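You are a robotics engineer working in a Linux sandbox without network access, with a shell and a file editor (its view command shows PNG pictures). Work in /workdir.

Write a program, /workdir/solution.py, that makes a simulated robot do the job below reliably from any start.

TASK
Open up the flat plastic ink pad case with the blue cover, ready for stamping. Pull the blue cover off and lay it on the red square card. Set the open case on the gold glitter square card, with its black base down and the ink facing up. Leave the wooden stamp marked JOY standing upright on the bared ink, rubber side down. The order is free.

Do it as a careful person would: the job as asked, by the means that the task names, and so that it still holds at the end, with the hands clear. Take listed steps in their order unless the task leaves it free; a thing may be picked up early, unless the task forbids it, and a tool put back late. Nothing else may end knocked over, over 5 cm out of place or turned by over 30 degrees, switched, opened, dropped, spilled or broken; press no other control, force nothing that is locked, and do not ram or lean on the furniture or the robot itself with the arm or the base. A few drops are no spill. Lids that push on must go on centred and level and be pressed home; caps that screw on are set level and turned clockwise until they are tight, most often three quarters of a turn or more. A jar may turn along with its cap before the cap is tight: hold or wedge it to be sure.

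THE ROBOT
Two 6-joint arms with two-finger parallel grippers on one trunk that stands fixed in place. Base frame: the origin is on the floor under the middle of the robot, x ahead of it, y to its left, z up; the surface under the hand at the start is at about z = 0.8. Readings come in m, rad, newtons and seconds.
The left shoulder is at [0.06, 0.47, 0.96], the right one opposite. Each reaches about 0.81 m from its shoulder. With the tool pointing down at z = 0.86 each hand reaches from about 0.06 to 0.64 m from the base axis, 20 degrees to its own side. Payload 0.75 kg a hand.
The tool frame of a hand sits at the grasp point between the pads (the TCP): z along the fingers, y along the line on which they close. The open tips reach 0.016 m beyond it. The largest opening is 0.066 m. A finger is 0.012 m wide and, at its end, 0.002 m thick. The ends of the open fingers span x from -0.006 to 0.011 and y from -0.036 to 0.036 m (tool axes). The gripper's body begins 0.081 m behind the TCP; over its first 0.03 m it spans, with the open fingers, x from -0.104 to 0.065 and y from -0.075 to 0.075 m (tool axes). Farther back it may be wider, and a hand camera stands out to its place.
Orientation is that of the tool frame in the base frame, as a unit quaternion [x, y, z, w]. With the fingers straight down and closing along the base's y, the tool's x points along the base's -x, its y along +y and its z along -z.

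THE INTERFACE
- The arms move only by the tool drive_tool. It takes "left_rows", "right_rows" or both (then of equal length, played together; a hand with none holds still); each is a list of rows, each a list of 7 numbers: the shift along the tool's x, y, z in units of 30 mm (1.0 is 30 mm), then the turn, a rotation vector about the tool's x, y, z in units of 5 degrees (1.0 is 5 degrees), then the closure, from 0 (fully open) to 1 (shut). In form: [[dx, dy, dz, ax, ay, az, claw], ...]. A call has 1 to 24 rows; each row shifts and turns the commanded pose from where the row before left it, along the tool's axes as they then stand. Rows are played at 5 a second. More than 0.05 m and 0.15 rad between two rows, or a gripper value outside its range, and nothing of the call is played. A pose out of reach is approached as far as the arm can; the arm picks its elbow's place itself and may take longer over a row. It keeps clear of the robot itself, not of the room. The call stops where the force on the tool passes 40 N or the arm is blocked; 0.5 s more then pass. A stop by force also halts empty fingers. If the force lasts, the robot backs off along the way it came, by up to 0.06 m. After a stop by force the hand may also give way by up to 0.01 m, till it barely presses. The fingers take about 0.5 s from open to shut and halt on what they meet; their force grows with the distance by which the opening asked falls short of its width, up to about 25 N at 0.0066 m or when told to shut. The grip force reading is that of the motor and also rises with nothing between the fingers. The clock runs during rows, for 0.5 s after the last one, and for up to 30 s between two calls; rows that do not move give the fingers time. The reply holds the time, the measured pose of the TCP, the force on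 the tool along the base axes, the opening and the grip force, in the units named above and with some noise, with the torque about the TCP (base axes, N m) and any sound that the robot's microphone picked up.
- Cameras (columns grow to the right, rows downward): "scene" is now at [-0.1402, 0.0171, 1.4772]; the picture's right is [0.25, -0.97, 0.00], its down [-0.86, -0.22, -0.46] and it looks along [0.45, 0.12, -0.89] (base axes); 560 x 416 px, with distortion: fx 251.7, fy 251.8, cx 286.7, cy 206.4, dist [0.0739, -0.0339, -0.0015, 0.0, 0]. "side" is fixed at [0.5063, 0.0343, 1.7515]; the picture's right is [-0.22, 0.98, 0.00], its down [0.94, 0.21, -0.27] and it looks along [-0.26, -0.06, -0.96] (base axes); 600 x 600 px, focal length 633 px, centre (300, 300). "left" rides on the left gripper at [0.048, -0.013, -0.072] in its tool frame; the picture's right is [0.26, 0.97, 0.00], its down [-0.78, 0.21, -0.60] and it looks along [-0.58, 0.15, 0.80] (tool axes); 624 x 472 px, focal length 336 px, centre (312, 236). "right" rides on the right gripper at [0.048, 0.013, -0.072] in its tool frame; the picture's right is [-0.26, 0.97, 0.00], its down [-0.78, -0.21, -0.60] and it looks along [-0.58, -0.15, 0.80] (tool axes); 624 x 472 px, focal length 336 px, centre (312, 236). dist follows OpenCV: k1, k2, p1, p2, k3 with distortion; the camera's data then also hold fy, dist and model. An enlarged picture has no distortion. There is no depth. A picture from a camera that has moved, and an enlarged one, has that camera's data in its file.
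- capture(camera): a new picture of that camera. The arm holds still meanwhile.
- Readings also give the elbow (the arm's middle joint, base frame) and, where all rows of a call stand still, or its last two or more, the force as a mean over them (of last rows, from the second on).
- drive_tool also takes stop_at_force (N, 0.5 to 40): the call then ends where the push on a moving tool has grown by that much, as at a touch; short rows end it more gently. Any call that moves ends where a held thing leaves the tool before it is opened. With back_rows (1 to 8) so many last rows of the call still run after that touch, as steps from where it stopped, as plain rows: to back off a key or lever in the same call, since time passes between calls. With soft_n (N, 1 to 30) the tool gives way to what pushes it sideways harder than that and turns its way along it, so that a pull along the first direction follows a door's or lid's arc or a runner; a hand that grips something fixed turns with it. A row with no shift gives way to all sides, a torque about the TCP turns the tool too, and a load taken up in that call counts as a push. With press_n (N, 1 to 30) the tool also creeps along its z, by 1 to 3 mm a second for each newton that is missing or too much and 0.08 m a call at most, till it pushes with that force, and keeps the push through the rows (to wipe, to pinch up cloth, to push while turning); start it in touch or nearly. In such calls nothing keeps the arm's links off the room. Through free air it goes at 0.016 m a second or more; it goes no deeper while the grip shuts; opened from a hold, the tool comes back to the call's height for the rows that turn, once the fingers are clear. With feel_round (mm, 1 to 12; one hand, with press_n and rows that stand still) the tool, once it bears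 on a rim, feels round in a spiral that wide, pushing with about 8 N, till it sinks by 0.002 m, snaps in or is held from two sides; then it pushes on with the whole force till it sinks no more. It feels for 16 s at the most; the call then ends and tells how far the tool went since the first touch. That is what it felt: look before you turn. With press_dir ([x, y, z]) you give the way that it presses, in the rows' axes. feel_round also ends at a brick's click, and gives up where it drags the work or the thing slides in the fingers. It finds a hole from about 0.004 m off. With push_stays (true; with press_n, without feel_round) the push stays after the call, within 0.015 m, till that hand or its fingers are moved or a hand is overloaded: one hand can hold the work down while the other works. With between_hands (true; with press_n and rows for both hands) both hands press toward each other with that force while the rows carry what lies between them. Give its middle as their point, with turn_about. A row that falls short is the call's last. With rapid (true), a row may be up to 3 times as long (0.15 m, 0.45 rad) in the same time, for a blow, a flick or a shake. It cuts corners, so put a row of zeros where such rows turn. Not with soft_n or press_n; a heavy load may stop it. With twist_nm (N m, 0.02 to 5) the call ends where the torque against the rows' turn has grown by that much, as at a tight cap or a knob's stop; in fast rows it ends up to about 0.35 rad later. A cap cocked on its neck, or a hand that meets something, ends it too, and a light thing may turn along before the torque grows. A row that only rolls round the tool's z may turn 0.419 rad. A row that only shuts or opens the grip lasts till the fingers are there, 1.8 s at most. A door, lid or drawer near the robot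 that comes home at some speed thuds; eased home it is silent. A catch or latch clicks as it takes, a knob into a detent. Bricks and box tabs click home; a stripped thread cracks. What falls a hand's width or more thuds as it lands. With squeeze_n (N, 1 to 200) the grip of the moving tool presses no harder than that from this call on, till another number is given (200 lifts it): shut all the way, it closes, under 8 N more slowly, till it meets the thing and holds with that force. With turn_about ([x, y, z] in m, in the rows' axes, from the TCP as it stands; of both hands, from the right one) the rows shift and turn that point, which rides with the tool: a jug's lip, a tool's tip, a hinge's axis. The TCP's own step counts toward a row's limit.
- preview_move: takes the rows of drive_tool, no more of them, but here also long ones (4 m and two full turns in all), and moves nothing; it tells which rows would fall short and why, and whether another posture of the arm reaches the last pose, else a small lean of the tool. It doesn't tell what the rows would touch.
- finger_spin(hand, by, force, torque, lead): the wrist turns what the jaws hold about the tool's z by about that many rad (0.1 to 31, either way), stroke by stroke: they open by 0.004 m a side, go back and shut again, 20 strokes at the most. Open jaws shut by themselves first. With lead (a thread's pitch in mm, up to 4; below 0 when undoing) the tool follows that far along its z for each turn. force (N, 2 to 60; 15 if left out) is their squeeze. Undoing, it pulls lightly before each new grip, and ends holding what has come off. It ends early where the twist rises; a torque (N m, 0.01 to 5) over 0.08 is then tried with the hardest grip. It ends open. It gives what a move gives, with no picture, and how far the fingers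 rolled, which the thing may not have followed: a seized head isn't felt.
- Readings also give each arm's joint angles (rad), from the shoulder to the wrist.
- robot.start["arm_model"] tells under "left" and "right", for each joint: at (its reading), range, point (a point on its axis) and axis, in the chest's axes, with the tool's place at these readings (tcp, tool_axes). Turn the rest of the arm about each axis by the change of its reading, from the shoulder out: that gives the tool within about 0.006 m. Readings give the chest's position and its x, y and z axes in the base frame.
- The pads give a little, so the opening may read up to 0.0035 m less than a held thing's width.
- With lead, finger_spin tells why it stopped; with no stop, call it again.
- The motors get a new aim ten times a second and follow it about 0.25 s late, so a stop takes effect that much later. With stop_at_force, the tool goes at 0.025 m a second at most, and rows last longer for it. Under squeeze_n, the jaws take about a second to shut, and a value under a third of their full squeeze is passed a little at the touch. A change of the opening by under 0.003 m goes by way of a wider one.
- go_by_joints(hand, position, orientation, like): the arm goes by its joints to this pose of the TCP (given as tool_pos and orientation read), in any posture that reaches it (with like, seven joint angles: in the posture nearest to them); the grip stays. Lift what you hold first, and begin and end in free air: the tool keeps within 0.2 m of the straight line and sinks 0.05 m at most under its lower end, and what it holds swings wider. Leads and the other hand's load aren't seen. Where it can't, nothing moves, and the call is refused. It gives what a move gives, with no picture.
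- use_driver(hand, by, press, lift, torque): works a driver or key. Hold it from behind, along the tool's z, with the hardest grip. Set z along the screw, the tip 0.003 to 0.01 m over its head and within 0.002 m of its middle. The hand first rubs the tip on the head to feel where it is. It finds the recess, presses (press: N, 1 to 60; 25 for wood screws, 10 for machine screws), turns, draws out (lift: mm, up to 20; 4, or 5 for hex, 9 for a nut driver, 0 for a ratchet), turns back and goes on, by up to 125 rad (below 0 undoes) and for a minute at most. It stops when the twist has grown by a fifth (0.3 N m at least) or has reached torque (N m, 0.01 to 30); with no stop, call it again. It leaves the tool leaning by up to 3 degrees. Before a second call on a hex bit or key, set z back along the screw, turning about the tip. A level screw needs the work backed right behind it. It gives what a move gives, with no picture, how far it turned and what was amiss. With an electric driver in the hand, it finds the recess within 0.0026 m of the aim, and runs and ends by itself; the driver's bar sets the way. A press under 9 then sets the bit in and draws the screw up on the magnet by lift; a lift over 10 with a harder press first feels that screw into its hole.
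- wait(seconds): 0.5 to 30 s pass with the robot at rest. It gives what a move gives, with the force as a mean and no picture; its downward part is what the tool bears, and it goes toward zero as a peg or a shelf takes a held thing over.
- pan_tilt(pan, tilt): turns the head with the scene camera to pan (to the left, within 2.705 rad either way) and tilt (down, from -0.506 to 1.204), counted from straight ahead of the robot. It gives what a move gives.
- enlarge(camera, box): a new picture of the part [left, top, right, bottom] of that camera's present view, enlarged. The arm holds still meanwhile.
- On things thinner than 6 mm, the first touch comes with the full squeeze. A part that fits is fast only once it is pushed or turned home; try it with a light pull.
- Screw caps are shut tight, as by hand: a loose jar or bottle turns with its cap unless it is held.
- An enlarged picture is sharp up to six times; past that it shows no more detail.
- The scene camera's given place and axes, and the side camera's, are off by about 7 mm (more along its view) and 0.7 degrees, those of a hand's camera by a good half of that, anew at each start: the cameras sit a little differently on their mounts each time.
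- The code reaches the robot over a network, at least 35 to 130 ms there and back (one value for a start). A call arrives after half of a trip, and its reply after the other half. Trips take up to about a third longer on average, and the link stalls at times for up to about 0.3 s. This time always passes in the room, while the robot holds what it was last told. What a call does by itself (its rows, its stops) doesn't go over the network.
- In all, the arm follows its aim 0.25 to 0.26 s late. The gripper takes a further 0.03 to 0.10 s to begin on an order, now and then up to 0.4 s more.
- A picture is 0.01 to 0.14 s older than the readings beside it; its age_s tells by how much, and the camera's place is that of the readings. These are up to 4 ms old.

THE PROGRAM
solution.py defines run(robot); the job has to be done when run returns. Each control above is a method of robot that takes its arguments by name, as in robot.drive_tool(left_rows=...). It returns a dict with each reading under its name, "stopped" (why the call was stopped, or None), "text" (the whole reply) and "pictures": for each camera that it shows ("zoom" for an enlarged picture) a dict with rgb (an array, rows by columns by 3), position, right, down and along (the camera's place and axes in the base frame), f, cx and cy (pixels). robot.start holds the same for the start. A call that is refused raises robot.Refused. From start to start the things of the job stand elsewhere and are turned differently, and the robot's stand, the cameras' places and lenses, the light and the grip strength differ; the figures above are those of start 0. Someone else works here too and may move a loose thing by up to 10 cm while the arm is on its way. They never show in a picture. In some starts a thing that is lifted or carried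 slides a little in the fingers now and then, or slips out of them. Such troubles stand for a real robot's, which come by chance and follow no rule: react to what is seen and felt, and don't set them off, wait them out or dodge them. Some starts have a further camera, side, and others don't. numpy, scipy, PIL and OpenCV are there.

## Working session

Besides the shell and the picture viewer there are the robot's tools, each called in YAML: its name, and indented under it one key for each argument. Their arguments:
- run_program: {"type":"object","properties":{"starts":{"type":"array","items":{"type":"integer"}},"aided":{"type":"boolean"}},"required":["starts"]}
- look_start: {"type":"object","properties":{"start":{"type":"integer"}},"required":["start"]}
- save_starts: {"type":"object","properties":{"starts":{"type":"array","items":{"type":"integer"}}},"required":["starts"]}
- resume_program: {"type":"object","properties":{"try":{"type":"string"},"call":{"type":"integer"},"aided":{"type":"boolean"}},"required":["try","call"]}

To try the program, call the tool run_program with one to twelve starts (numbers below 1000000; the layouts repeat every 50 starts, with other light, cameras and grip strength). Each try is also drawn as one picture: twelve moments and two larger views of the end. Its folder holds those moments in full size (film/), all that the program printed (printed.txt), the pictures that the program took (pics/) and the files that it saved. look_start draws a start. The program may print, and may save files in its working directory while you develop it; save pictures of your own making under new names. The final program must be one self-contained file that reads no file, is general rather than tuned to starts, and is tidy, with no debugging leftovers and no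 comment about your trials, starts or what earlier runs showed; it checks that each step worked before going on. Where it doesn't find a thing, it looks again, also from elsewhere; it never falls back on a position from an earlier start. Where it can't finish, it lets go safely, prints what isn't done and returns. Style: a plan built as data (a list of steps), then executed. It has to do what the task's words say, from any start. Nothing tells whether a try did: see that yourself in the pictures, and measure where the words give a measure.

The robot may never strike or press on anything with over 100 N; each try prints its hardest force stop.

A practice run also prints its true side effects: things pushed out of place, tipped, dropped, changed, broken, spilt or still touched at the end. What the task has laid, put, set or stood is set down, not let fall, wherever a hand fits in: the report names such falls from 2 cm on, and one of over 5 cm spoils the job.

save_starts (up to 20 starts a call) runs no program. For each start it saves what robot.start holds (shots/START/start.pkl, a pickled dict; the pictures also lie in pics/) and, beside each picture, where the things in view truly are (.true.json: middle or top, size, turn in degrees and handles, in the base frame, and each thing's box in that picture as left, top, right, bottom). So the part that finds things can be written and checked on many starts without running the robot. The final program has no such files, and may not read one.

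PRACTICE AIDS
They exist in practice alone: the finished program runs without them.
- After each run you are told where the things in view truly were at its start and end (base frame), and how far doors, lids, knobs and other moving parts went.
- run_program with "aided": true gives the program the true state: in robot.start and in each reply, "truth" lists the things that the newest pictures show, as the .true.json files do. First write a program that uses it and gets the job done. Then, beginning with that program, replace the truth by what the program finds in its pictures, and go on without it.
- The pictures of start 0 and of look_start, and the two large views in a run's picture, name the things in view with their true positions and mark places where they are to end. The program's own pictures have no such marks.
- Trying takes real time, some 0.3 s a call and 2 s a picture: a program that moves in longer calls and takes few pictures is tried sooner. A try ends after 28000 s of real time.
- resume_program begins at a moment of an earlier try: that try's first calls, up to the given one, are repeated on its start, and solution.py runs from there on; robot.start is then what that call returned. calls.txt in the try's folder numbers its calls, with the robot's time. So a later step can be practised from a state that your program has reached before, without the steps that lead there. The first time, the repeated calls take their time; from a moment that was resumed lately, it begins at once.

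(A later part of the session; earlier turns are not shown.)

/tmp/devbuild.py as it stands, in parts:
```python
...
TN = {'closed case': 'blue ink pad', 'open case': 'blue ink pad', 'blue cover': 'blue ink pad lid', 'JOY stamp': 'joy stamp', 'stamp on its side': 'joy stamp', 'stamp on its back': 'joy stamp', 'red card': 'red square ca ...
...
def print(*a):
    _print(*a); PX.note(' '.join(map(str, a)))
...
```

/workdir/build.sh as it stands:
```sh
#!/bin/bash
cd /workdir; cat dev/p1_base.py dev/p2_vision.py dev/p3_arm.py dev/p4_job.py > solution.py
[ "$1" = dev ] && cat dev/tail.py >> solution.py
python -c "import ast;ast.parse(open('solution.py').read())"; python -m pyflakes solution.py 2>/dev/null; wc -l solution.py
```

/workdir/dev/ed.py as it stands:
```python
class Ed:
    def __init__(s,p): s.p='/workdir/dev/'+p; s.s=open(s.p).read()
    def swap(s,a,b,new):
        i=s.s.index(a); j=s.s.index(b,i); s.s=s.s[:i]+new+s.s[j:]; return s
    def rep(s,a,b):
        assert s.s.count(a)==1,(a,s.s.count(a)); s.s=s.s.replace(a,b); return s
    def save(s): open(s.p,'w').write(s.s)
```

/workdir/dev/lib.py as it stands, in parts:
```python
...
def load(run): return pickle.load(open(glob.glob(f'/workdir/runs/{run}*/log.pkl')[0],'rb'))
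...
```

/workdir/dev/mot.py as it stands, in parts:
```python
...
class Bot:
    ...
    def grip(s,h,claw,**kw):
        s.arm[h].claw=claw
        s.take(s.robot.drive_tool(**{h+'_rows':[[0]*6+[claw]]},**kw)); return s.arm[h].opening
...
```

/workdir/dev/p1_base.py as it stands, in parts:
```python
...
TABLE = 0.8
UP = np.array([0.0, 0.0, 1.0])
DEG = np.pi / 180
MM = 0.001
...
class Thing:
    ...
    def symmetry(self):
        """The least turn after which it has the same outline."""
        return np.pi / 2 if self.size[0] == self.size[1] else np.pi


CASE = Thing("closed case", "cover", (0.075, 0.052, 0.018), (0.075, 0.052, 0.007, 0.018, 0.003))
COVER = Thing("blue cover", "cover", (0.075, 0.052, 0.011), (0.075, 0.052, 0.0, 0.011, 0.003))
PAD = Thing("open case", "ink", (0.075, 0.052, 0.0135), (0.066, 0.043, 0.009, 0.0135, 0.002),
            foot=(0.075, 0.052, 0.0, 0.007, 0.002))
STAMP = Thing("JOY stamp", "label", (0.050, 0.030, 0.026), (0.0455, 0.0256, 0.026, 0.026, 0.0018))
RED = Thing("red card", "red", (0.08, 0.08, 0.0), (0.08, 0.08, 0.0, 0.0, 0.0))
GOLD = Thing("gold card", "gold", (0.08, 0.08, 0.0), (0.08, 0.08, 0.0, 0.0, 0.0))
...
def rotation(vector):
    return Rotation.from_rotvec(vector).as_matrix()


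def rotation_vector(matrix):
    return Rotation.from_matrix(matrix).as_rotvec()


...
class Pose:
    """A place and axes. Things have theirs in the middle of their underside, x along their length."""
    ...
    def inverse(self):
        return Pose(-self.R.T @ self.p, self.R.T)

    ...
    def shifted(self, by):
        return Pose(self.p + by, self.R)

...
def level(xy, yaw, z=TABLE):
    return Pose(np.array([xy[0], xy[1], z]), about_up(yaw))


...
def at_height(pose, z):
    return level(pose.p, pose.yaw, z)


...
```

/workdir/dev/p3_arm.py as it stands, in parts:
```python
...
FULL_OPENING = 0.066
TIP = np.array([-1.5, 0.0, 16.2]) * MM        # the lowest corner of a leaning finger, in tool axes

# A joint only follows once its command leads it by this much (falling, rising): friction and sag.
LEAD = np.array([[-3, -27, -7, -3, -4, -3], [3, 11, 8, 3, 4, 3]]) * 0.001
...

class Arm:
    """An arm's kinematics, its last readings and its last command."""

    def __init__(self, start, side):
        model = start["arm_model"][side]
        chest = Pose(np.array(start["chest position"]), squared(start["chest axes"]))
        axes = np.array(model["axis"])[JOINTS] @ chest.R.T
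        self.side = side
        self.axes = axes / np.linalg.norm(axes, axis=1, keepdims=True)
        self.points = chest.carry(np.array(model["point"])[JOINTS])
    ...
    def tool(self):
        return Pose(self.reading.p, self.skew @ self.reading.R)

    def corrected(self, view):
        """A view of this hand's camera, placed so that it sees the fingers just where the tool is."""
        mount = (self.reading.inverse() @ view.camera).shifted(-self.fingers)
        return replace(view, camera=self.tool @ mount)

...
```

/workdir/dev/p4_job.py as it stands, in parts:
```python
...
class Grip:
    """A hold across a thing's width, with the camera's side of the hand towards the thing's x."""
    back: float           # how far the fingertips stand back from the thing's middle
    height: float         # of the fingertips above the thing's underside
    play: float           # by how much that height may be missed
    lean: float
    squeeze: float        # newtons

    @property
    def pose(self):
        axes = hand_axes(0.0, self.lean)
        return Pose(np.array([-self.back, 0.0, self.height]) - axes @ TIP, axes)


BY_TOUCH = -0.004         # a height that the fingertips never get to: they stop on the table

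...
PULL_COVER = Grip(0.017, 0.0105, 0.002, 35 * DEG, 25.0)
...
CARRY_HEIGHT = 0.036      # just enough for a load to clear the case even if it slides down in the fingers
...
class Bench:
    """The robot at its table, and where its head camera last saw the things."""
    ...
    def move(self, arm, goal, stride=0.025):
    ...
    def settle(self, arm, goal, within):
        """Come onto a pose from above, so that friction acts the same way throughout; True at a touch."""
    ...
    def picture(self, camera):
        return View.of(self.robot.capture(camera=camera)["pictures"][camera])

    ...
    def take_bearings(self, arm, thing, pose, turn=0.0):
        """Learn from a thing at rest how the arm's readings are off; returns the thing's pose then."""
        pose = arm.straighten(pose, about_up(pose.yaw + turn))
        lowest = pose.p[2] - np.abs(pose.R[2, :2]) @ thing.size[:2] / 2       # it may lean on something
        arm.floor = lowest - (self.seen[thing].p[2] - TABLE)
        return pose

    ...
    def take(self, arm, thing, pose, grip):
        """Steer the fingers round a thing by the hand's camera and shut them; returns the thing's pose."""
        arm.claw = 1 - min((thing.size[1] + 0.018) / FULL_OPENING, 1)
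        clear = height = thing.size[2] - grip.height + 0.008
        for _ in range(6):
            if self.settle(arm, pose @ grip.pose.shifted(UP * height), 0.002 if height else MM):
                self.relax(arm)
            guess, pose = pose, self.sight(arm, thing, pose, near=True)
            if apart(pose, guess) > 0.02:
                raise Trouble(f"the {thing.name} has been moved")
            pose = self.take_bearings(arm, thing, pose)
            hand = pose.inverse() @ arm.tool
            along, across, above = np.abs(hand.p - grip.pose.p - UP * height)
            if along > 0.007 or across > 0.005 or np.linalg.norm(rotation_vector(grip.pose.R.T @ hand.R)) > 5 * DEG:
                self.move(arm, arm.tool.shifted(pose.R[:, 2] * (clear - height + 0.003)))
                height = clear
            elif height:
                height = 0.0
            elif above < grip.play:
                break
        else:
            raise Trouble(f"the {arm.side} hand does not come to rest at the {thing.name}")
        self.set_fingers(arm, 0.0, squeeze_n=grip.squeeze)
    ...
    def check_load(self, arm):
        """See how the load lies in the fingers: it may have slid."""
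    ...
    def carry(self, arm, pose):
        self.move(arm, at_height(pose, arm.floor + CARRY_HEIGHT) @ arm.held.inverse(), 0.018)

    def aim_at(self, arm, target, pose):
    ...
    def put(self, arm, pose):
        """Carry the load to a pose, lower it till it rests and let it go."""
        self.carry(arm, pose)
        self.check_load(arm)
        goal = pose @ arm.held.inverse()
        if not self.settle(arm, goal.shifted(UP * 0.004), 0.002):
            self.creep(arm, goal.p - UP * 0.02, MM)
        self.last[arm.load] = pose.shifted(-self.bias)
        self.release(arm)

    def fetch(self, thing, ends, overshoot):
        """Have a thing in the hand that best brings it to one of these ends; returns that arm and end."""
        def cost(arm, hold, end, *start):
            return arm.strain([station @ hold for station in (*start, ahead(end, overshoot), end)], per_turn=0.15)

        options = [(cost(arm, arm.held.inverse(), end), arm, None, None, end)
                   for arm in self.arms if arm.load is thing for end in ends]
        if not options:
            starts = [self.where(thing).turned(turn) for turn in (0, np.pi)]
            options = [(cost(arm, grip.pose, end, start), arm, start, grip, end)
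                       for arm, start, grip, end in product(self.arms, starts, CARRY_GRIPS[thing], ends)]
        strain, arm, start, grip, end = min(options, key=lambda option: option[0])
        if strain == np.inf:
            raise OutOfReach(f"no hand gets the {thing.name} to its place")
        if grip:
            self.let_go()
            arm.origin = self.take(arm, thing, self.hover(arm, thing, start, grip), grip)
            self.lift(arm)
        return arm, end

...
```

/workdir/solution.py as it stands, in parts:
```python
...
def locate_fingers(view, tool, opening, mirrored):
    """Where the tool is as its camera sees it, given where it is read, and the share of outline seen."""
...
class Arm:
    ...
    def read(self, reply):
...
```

View /workdir/pics/m.png

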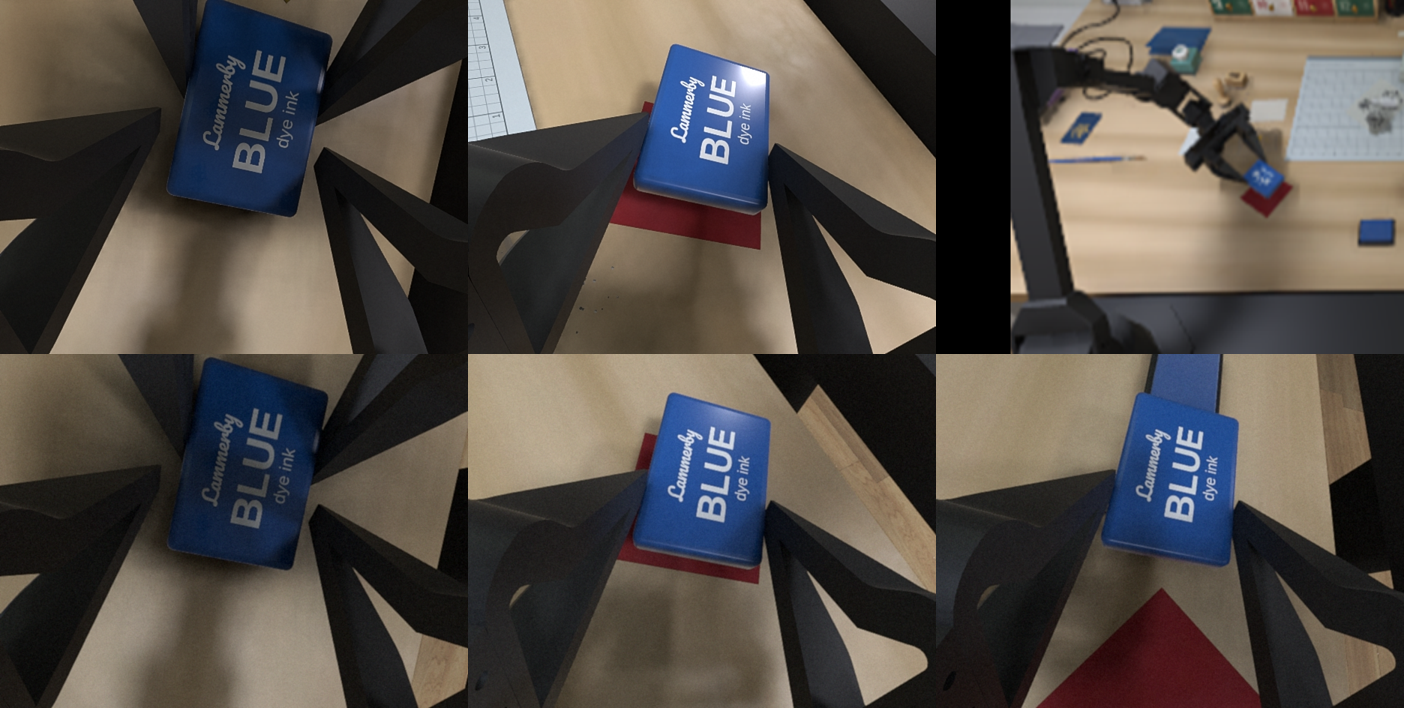

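```bash
cd /workdir/dev; python - <<'EOF'
from ed import Ed
Ed('p1_base.py').rep('''        return np.pi / 2 if self.size[0] == self.size[1] else np.pi
''','''        return np.pi / 2 if self.size[0] == self.size[1] else np.pi

    def lowest(self, pose):
        """The height of its lowest corner."""
        return pose.p[2] - np.abs(pose.R[2, :2]) @ self.size[:2] / 2
''').save()
Ed('p3_arm.py').rep('''TIP = np.array([-1.5, 0.0, 16.2]) * MM        # the lowest corner of a leaning finger, in tool axes
''','''TIP = np.array([-1.5, 0.0, 16.2]) * MM        # the lowest corner of a leaning finger, in tool axes
MOST_LEAN = 37 * DEG                          # any more, and the gripper's body comes near the table
''').rep('''class Arm:
''','''def upright(tool):
    """A pose of the tool, turned about the fingertips as far as needed to keep within the most lean."""
    axes = tool.R @ rotation([0, min(0.0, MOST_LEAN - np.arctan2(tool.R[2, 0], -tool.R[2, 2])), 0])
    return Pose(tool.p + (tool.R - axes) @ TIP, axes)


class Arm:
''').rep('''    def corrected(self, view):
''','''    @property
    def hold(self):
        """The tool in the axes of its load at rest: a load that has tipped far tips back as it is set down."""
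        return upright(self.held.inverse())

    def corrected(self, view):
''').save()
Ed('p4_job.py').rep('''        lowest = pose.p[2] - np.abs(pose.R[2, :2]) @ thing.size[:2] / 2       # it may lean on something
        arm.floor = lowest - (self.seen[thing].p[2] - TABLE)
''','''        arm.floor = thing.lowest(pose) - (self.seen[thing].p[2] - TABLE)
''').rep('''            if self.settle(arm, pose @ grip.pose.shifted(UP * height), 0.002 if height else MM):
''','''            if self.settle(arm, upright(pose @ grip.pose.shifted(UP * height)), 0.002 if height else MM):
''').rep('''            hand = pose.inverse() @ arm.tool
            along, across, above = np.abs(hand.p - grip.pose.p - UP * height)
            if along > 0.007 or across > 0.005 or np.linalg.norm(rotation_vector(grip.pose.R.T @ hand.R)) > 5 * DEG:
''','''            hand, wanted = pose.inverse() @ arm.tool, pose.inverse() @ upright(pose @ grip.pose)
            along, across, above = np.abs(hand.p - wanted.p - UP * height)
            if along > 0.007 or across > 0.005 or np.linalg.norm(rotation_vector(wanted.R.T @ hand.R)) > 5 * DEG:
''').rep('''        self.move(arm, at_height(pose, arm.floor + CARRY_HEIGHT) @ arm.held.inverse(), 0.018)
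''','''        goal = at_height(pose, arm.floor + CARRY_HEIGHT) @ arm.hold
        droop = arm.floor + CARRY_HEIGHT - arm.load.lowest(goal @ arm.held)
        self.move(arm, goal.shifted(UP * max(0.0, droop - 0.012)), 0.018)
''').rep('''        goal = pose @ arm.held.inverse()
''','''        goal = pose @ arm.hold
''').rep('''cost(arm, arm.held.inverse(), end)''','''cost(arm, arm.hold, end)''').save()
EOF
cd ..; ./build.sh dev; cat >> solution.py <<'EOF'

_init = Bench.__init__
_cal, _survey = Bench.calibrate, Bench.survey
if True:
    def calibrate(self, arm):
        if self.robot.start['t'] < 1: return _cal(self, arm)
    def survey(self):
        _survey(self) if (self.robot.start['t'] < 1 or self.last) else prime(self)
    def prime(self):
        T = self.robot.truth; L = self.left
        self.robot.capture(camera='scene'); self.robot.capture(camera='left')
        for th in (PAD, RED, GOLD, STAMP): self.seen[th] = self.last[th] = level(T[TN[th.name]]['centre'], T[TN[th.name]]['yaw'] * DEG)
        v = self.picture('left'); fit, share = locate_fingers(v, L.tool, L.opening, False)
        L.claw = 1.0; L.load = COVER
        L.held = (PULL_COVER.pose).inverse() @ Pose(UP * CASE.mark[2], np.eye(3))
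        L.floor = (L.tool @ L.held).p[2] - 0.036
        self.check_load(L)
        print('primed lean', np.degrees(np.arctan2(L.held.inverse().R[2, 0], -L.held.inverse().R[2, 2])))
    Bench.calibrate, Bench.survey = calibrate, survey
EOF
```

```text
1211 solution.py
```

resume_program:
  try: "041_start33"
  call: 80
  aided: true

```text
start 33: the program ran to its end; ended at 203 s after 89 calls; force stops 0; side effects: none; picture: runs/042_start33/film.png
truly, at the start (base frame, m): blue ink pad middle [0.47, 0.07, 0.807], turned -90.0 degrees; red square card middle [0.35, 0.239, 0.8], turned -129.0 degrees; gold glitter card middle [0.34, -0.097, 0.8], turned 15.0 degrees; joy stamp middle [0.411, -0.251, 0.813], turned 165.0 degrees; teal sparkle pen middle [0.527, -0.315, 0.806], turned 92.0 degrees; silver sparkle pen middle [0.564, -0.318, 0.806], turned 95.0 degrees; teal pen cap middle [0.529, -0.37, 0.806], turned 92.0 degrees; blue ink pad lid middle [0.47, 0.07, 0.812], turned -90.0 degrees; gold sparkle pen middle [0.601, -0.322, 0.806], turned 98.0 degrees; silver pen cap middle [0.569, -0.374, 0.806], turned 95.0 degrees; wax picker middle [0.635, -0.297, 0.804], turned -3.0 degrees; gold pen cap middle [0.608, -0.377, 0.806], turned 98.0 degrees; medium snowflake die middle [0.545, -0.475, 0.8], turned -90.0 degrees; small acrylic block middle [0.612, 0.042, 0.809], turned -75.0 degrees; fine-tip glue bottle middle [0.664, 0.022, 0.816], turned -5.0 degrees; medium silver snowflake middle [0.627, 0.052, 0.804], turned -88.0 degrees
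truly, at the end (base frame, m): blue ink pad middle [0.341, -0.095, 0.807], turned -76.0 degrees; red square card middle [0.345, 0.236, 0.8], turned -129.0 degrees; gold glitter card middle [0.34, -0.097, 0.8], turned 15.0 degrees; joy stamp middle [0.342, -0.093, 0.827], turned 103.0 degrees; blue ink pad lid middle [0.352, 0.243, 0.806], turned -129.0 degrees; teal sparkle pen middle [0.527, -0.315, 0.806], turned 92.0 degrees; teal pen cap middle [0.529, -0.37, 0.806], turned 92.0 degrees; silver sparkle pen middle [0.564, -0.318, 0.806], turned 95.0 degrees; large acrylic block middle [0.555, 0.325, 0.806], turned -82.0 degrees; silver pen cap middle [0.569, -0.374, 0.806], turned 95.0 degrees; gold sparkle pen middle [0.601, -0.322, 0.806], turned 98.0 degrees; medium snowflake die middle [0.545, -0.475, 0.8], turned -90.0 degrees; gold pen cap middle [0.608, -0.377, 0.806], turned 98.0 degrees; white background card middle [0.57, 0.45, 0.8], turned -94.0 degrees; wax picker middle [0.635, -0.297, 0.804], turned -3.0 degrees; cream note card middle [0.655, 0.325, 0.8], turned -87.0 degrees
primed lean 55.367631590847246
Step: lay the cover on the red card
Step: set the open case on the gold card
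Step: stand the JOY stamp on the ink
All done.
RESULT blue ink pad lid [7. 7. 6.] yaw 0 tilt 0
RESULT blue ink pad [1. 2. 7.] yaw -1 tilt 0
RESULT joy stamp [ 1.  2. 20.] yaw -1 tilt 0
```

resume_program:
  try: "041_start36"
  call: 81
  aided: true

```text
start 36: the program ran to its end; ended at 257 s after 114 calls; force stops 0; side effects: none; picture: runs/043_start36/film.png
truly, at the start (base frame, m): blue ink pad middle [0.42, 0.12, 0.807], turned -90.0 degrees; red square card middle [0.391, 0.329, 0.8], turned 58.0 degrees; gold glitter card middle [0.308, -0.032, 0.8], turned 146.0 degrees; joy stamp middle [0.395, 0.007, 0.813], turned 14.0 degrees; blue ink pad lid middle [0.42, 0.12, 0.812], turned -90.0 degrees; large acrylic block middle [0.505, 0.375, 0.806], turned -82.0 degrees; small acrylic block middle [0.562, 0.092, 0.809], turned -75.0 degrees; medium silver snowflake middle [0.577, 0.102, 0.804], turned -88.0 degrees; glue nozzle middle [0.617, 0.112, 0.816], turned -5.0 degrees; small silver snowflake middle [0.619, 0.133, 0.804], turned -67.0 degrees; teal sparkle pen middle [0.477, -0.265, 0.806], turned 92.0 degrees; fine-tip glue bottle middle [0.614, 0.072, 0.816], turned -5.0 degrees; white card panel middle [0.618, 0.095, 0.804], turned -129.0 degrees; grid paper pad middle [0.624, 0.089, 0.802], turned -90.0 degrees; cream note card middle [0.605, 0.375, 0.8], turned -87.0 degrees; silver sparkle pen middle [0.514, -0.268, 0.806], turned 95.0 degrees
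truly, at the end (base frame, m): blue ink pad middle [0.309, -0.034, 0.807], turned -33.0 degrees; red square card middle [0.388, 0.322, 0.8], turned 58.0 degrees; gold glitter card middle [0.308, -0.033, 0.8], turned 146.0 degrees; joy stamp middle [0.314, -0.036, 0.827], turned -33.0 degrees; blue ink pad lid middle [0.389, 0.332, 0.806], turned -122.0 degrees; teal pen cap middle [0.479, -0.32, 0.806], turned 92.0 degrees; teal sparkle pen middle [0.477, -0.265, 0.806], turned 92.0 degrees; silver pen cap middle [0.519, -0.324, 0.806], turned 95.0 degrees; large acrylic block middle [0.505, 0.375, 0.806], turned -82.0 degrees; silver sparkle pen middle [0.514, -0.268, 0.806], turned 95.0 degrees; medium snowflake die middle [0.495, -0.425, 0.8], turned -90.0 degrees; gold pen cap middle [0.558, -0.327, 0.806], turned 98.0 degrees; gold sparkle pen middle [0.551, -0.272, 0.806], turned 98.0 degrees; wax picker middle [0.585, -0.247, 0.804], turned -3.0 degrees; die press crank middle [0.597, -0.545, 0.926], turned to 0.0 degrees (shut 0.0, open 1440.0); white background card middle [0.52, 0.5, 0.8], turned -94.0 degrees
truly, parts that move: die press crank turns from 0 (shut) to 1440 (open) degrees: 0 at the start, 0 to 0 on the way, 0 at the end
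primed lean 62.21403053438105
Step: lay the cover on the red card
Step: set the open case on the gold card
Trouble: stopped in row 15 (right hand): the held thing left the tool; the commanded pose is now the measured one; the open case has left the right hand
Step: set the open case on the gold card
Step: stand the JOY stamp on the ink
All done.
RESULT blue ink pad lid [ 1. 10.  6.] yaw 0 tilt 0
RESULT blue ink pad [ 1. -1.  7.] yaw 1 tilt 0
RESULT joy stamp [ 5. -2. 20.] yaw 0 tilt 0
```

```bash
cd /workdir; tail -19 solution.py > /tmp/hook.py; head -3 /tmp/hook.py; grep -E "^ *[0-9]+ " runs/043_start36/trace.txt | awk '$1<=26' | cut -c1-135; cd dev; python - <<'EOF'
from ed import Ed
Ed('p4_job.py').rep('''        goal = pose @ arm.hold
''','''        goal, nose = pose @ arm.hold, np.array([arm.load.size[0] / 2, 0, 0])      # a tipped load lands on its nose
        goal = goal.shifted((pose.carry(nose) - (goal @ arm.held).carry(nose)) * (1, 1, 0))
''').save()
EOF
cd ..; ./build.sh dev; cat /tmp/hook.py >> solution.py; python -c "import ast;ast.parse(open('solution.py').read())"; tail -20 solution.py | head -6
```

```text
_init = Bench.__init__
_cal, _survey = Bench.calibrate, Bench.survey
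  4 SEE l blue cover [359.2 270.3 815.2] yaw -123.7 tilt [-11.6 -22.9] | off [ -2.5   7.3 -15. ] | true [364, 266, 824] y-123 t27
  4 primed lean 62.21403053438105
  4 Step: lay the cover on the red card
  5   l  2 rows -> [371.5 296.2 861.2] op 51.1 F [13.3 -3.  -6.1] | other z 1033.5 op 65.5 
  6 SEE l blue cover [357.4 281.  831.8] yaw -121.4 tilt [-14.3 -20.4] | off [1.3 0.3 2.6] | true [362, 277, 840] y-120 t26
  7 SEE l red card [384.2 331.7 798.1] yaw -122.6 tilt [ 0. -0.] | off [-6.8  2.7  3.9] | true [391, 329, 800] y58 t0
  8   l  4 rows -> [398.3 351.1 858.5] op 51.1 F [-14.6  -0.3   1.7] | other z 1032.8 op 65.5 
  9 SEE l blue cover [382.8 336.5 828.2] yaw -123.3 tilt [-13.1 -22. ] | off [ 0.1 -0.3 -1.2] | true [388, 333, 836] y-123 t25
 10   l  3 rows -> [401.2 353.3 823.6] op 51.4 F [2.  0.1 6.2] | other z 1032.6 op 65.5 
 11   l  1 rows -> [401.3 352.9 821.5] op 51.1 F [-11.1   4.8   9.5] | other z 1032.4 op 65.5 
 12   l  1 rows -> [401.5 352.  821.3] op 51.1 F [-12.4   4.9  14.5] | other z 1032.3 op 65.5 
 13   l  1 rows -> [401.7 351.8 821.3] op 51.1 F [-1.7  0.2  2.6] | other z 1032.2 op 65.5 
 14   l  3 rows -> [401.6 351.7 821.2] op 65.9 F [0.3 0.7 1. ] | other z 1031.9 op 65.5 
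 15   l  5 rows -> [413.8 372.6 884.6] op 65.9 F [-0.9 -0.1 -9.1] | other z 1031.7 op 65.5 
 16   l  6 rows -> [ 388.8  330.1 1029.6] op 65.9 F [ 0.8  1.2 -6.5] | other z 1031.6 op 65.5 
 21 HEAD JOY stamp [386.3   0.2 800. ] yaw 15.0 tilt [0. 0.] | true [395, 7, 813] y14 t0
 21 HEAD blue cover [382.9 321.8 800. ] yaw 57.7 tilt [0. 0.] | true [389, 332, 806] y-122 t0
 21 HEAD open case [296.2  74.2 800. ] yaw 90.8 tilt [0. 0.] | true [303, 82, 807] y-89 t0
 21 HEAD red card [379.8 312.3 800. ] yaw 57.6 tilt [ 0. -0.] | true [388, 322, 800] y58 t0
 21 HEAD gold card [301. -38. 800.] yaw 56.0 tilt [0. 0.] | true [308, -32, 800] y146 t0
 21 Step: set the open case on the gold card
 22   r 18 rows -> [293.6  60.9 872.5] op 65.5 F [-10.3 -17.3   0.1] | other z 1034.0 op 65.9 
 23 SEE r open case [304.7  71.5 799.4] yaw 84.4 tilt [ 6.7 -1.3] | off [ 8.5 -2.7 -0.6] | true [303, 82, 807] y-89 t0
 24   r  5 rows -> [310.8  61.  834.8] op 65.5 F [ -9.8 -15.8   3.6] | other z 1034.4 op 65.9 
 25   r  1 rows -> [310.9  60.3 835.2] op 65.5 F [ 0.1  1.9 -8.3] | other z 1034.5 op 65.9 
 26 SEE r open case [311.5  72.8 801.8] yaw 90.8 tilt [-1.5 -0.1] | off [-0.6  0.8  0.8] | true [303, 82, 807] y-89 t0
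1212 solution.py
                if a in T and b in T: print('RESULT', a, np.round((np.array(T[a]['centre']) - T[b]['centre']) * 1000), 'yaw %.0f' % (wrap((T[a]['yaw'] - T[b]['yaw']) * DEG, np.pi / 2) / DEG), 'tilt', T[a]['tilt'])

_init = Bench.__init__
_cal, _survey = Bench.calibrate, Bench.survey
if True:
    def calibrate(self, arm):
```

```bash
cd /workdir; ls; cat build.sh; wc -l dev/p*.py solution.py; cat /tmp/hook.py
```

```text
build.sh
dev
mont.py
pics
runs
shots
solution.py
start0
tab.py
#!/bin/bash
cd /workdir; cat dev/p1_base.py dev/p2_vision.py dev/p3_arm.py dev/p4_job.py > solution.py
[ "$1" = dev ] && cat dev/tail.py >> solution.py
python -c "import ast;ast.parse(open('solution.py').read())"; python -m pyflakes solution.py 2>/dev/null; wc -l solution.py
   133 dev/p1_base.py
   359 dev/p2_vision.py
   164 dev/p3_arm.py
   488 dev/p4_job.py
    23 dev/padh2.py
    15 dev/padheads.py
    22 dev/plan_test.py
    21 dev/probe.py
  1231 solution.py
  2456 total

_init = Bench.__init__
_cal, _survey = Bench.calibrate, Bench.survey
if True:
    def calibrate(self, arm):
        if self.robot.start['t'] < 1: return _cal(self, arm)
    def survey(self):
        _survey(self) if (self.robot.start['t'] < 1 or self.last) else prime(self)
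    def prime(self):
        T = self.robot.truth; L = self.left
        self.robot.capture(camera='scene'); self.robot.capture(camera='left')
        for th in (PAD, RED, GOLD, STAMP): self.seen[th] = self.last[th] = level(T[TN[th.name]]['centre'], T[TN[th.name]]['yaw'] * DEG)
        v = self.picture('left'); fit, share = locate_fingers(v, L.tool, L.opening, False)
        L.claw = 1.0; L.load = COVER
        L.held = (PULL_COVER.pose).inverse() @ Pose(UP * CASE.mark[2], np.eye(3))
        L.floor = (L.tool @ L.held).p[2] - 0.036
        self.check_load(L)
        print('primed lean', np.degrees(np.arctan2(L.held.inverse().R[2, 0], -L.held.inverse().R[2, 2])))
    Bench.calibrate, Bench.survey = calibrate, survey
```

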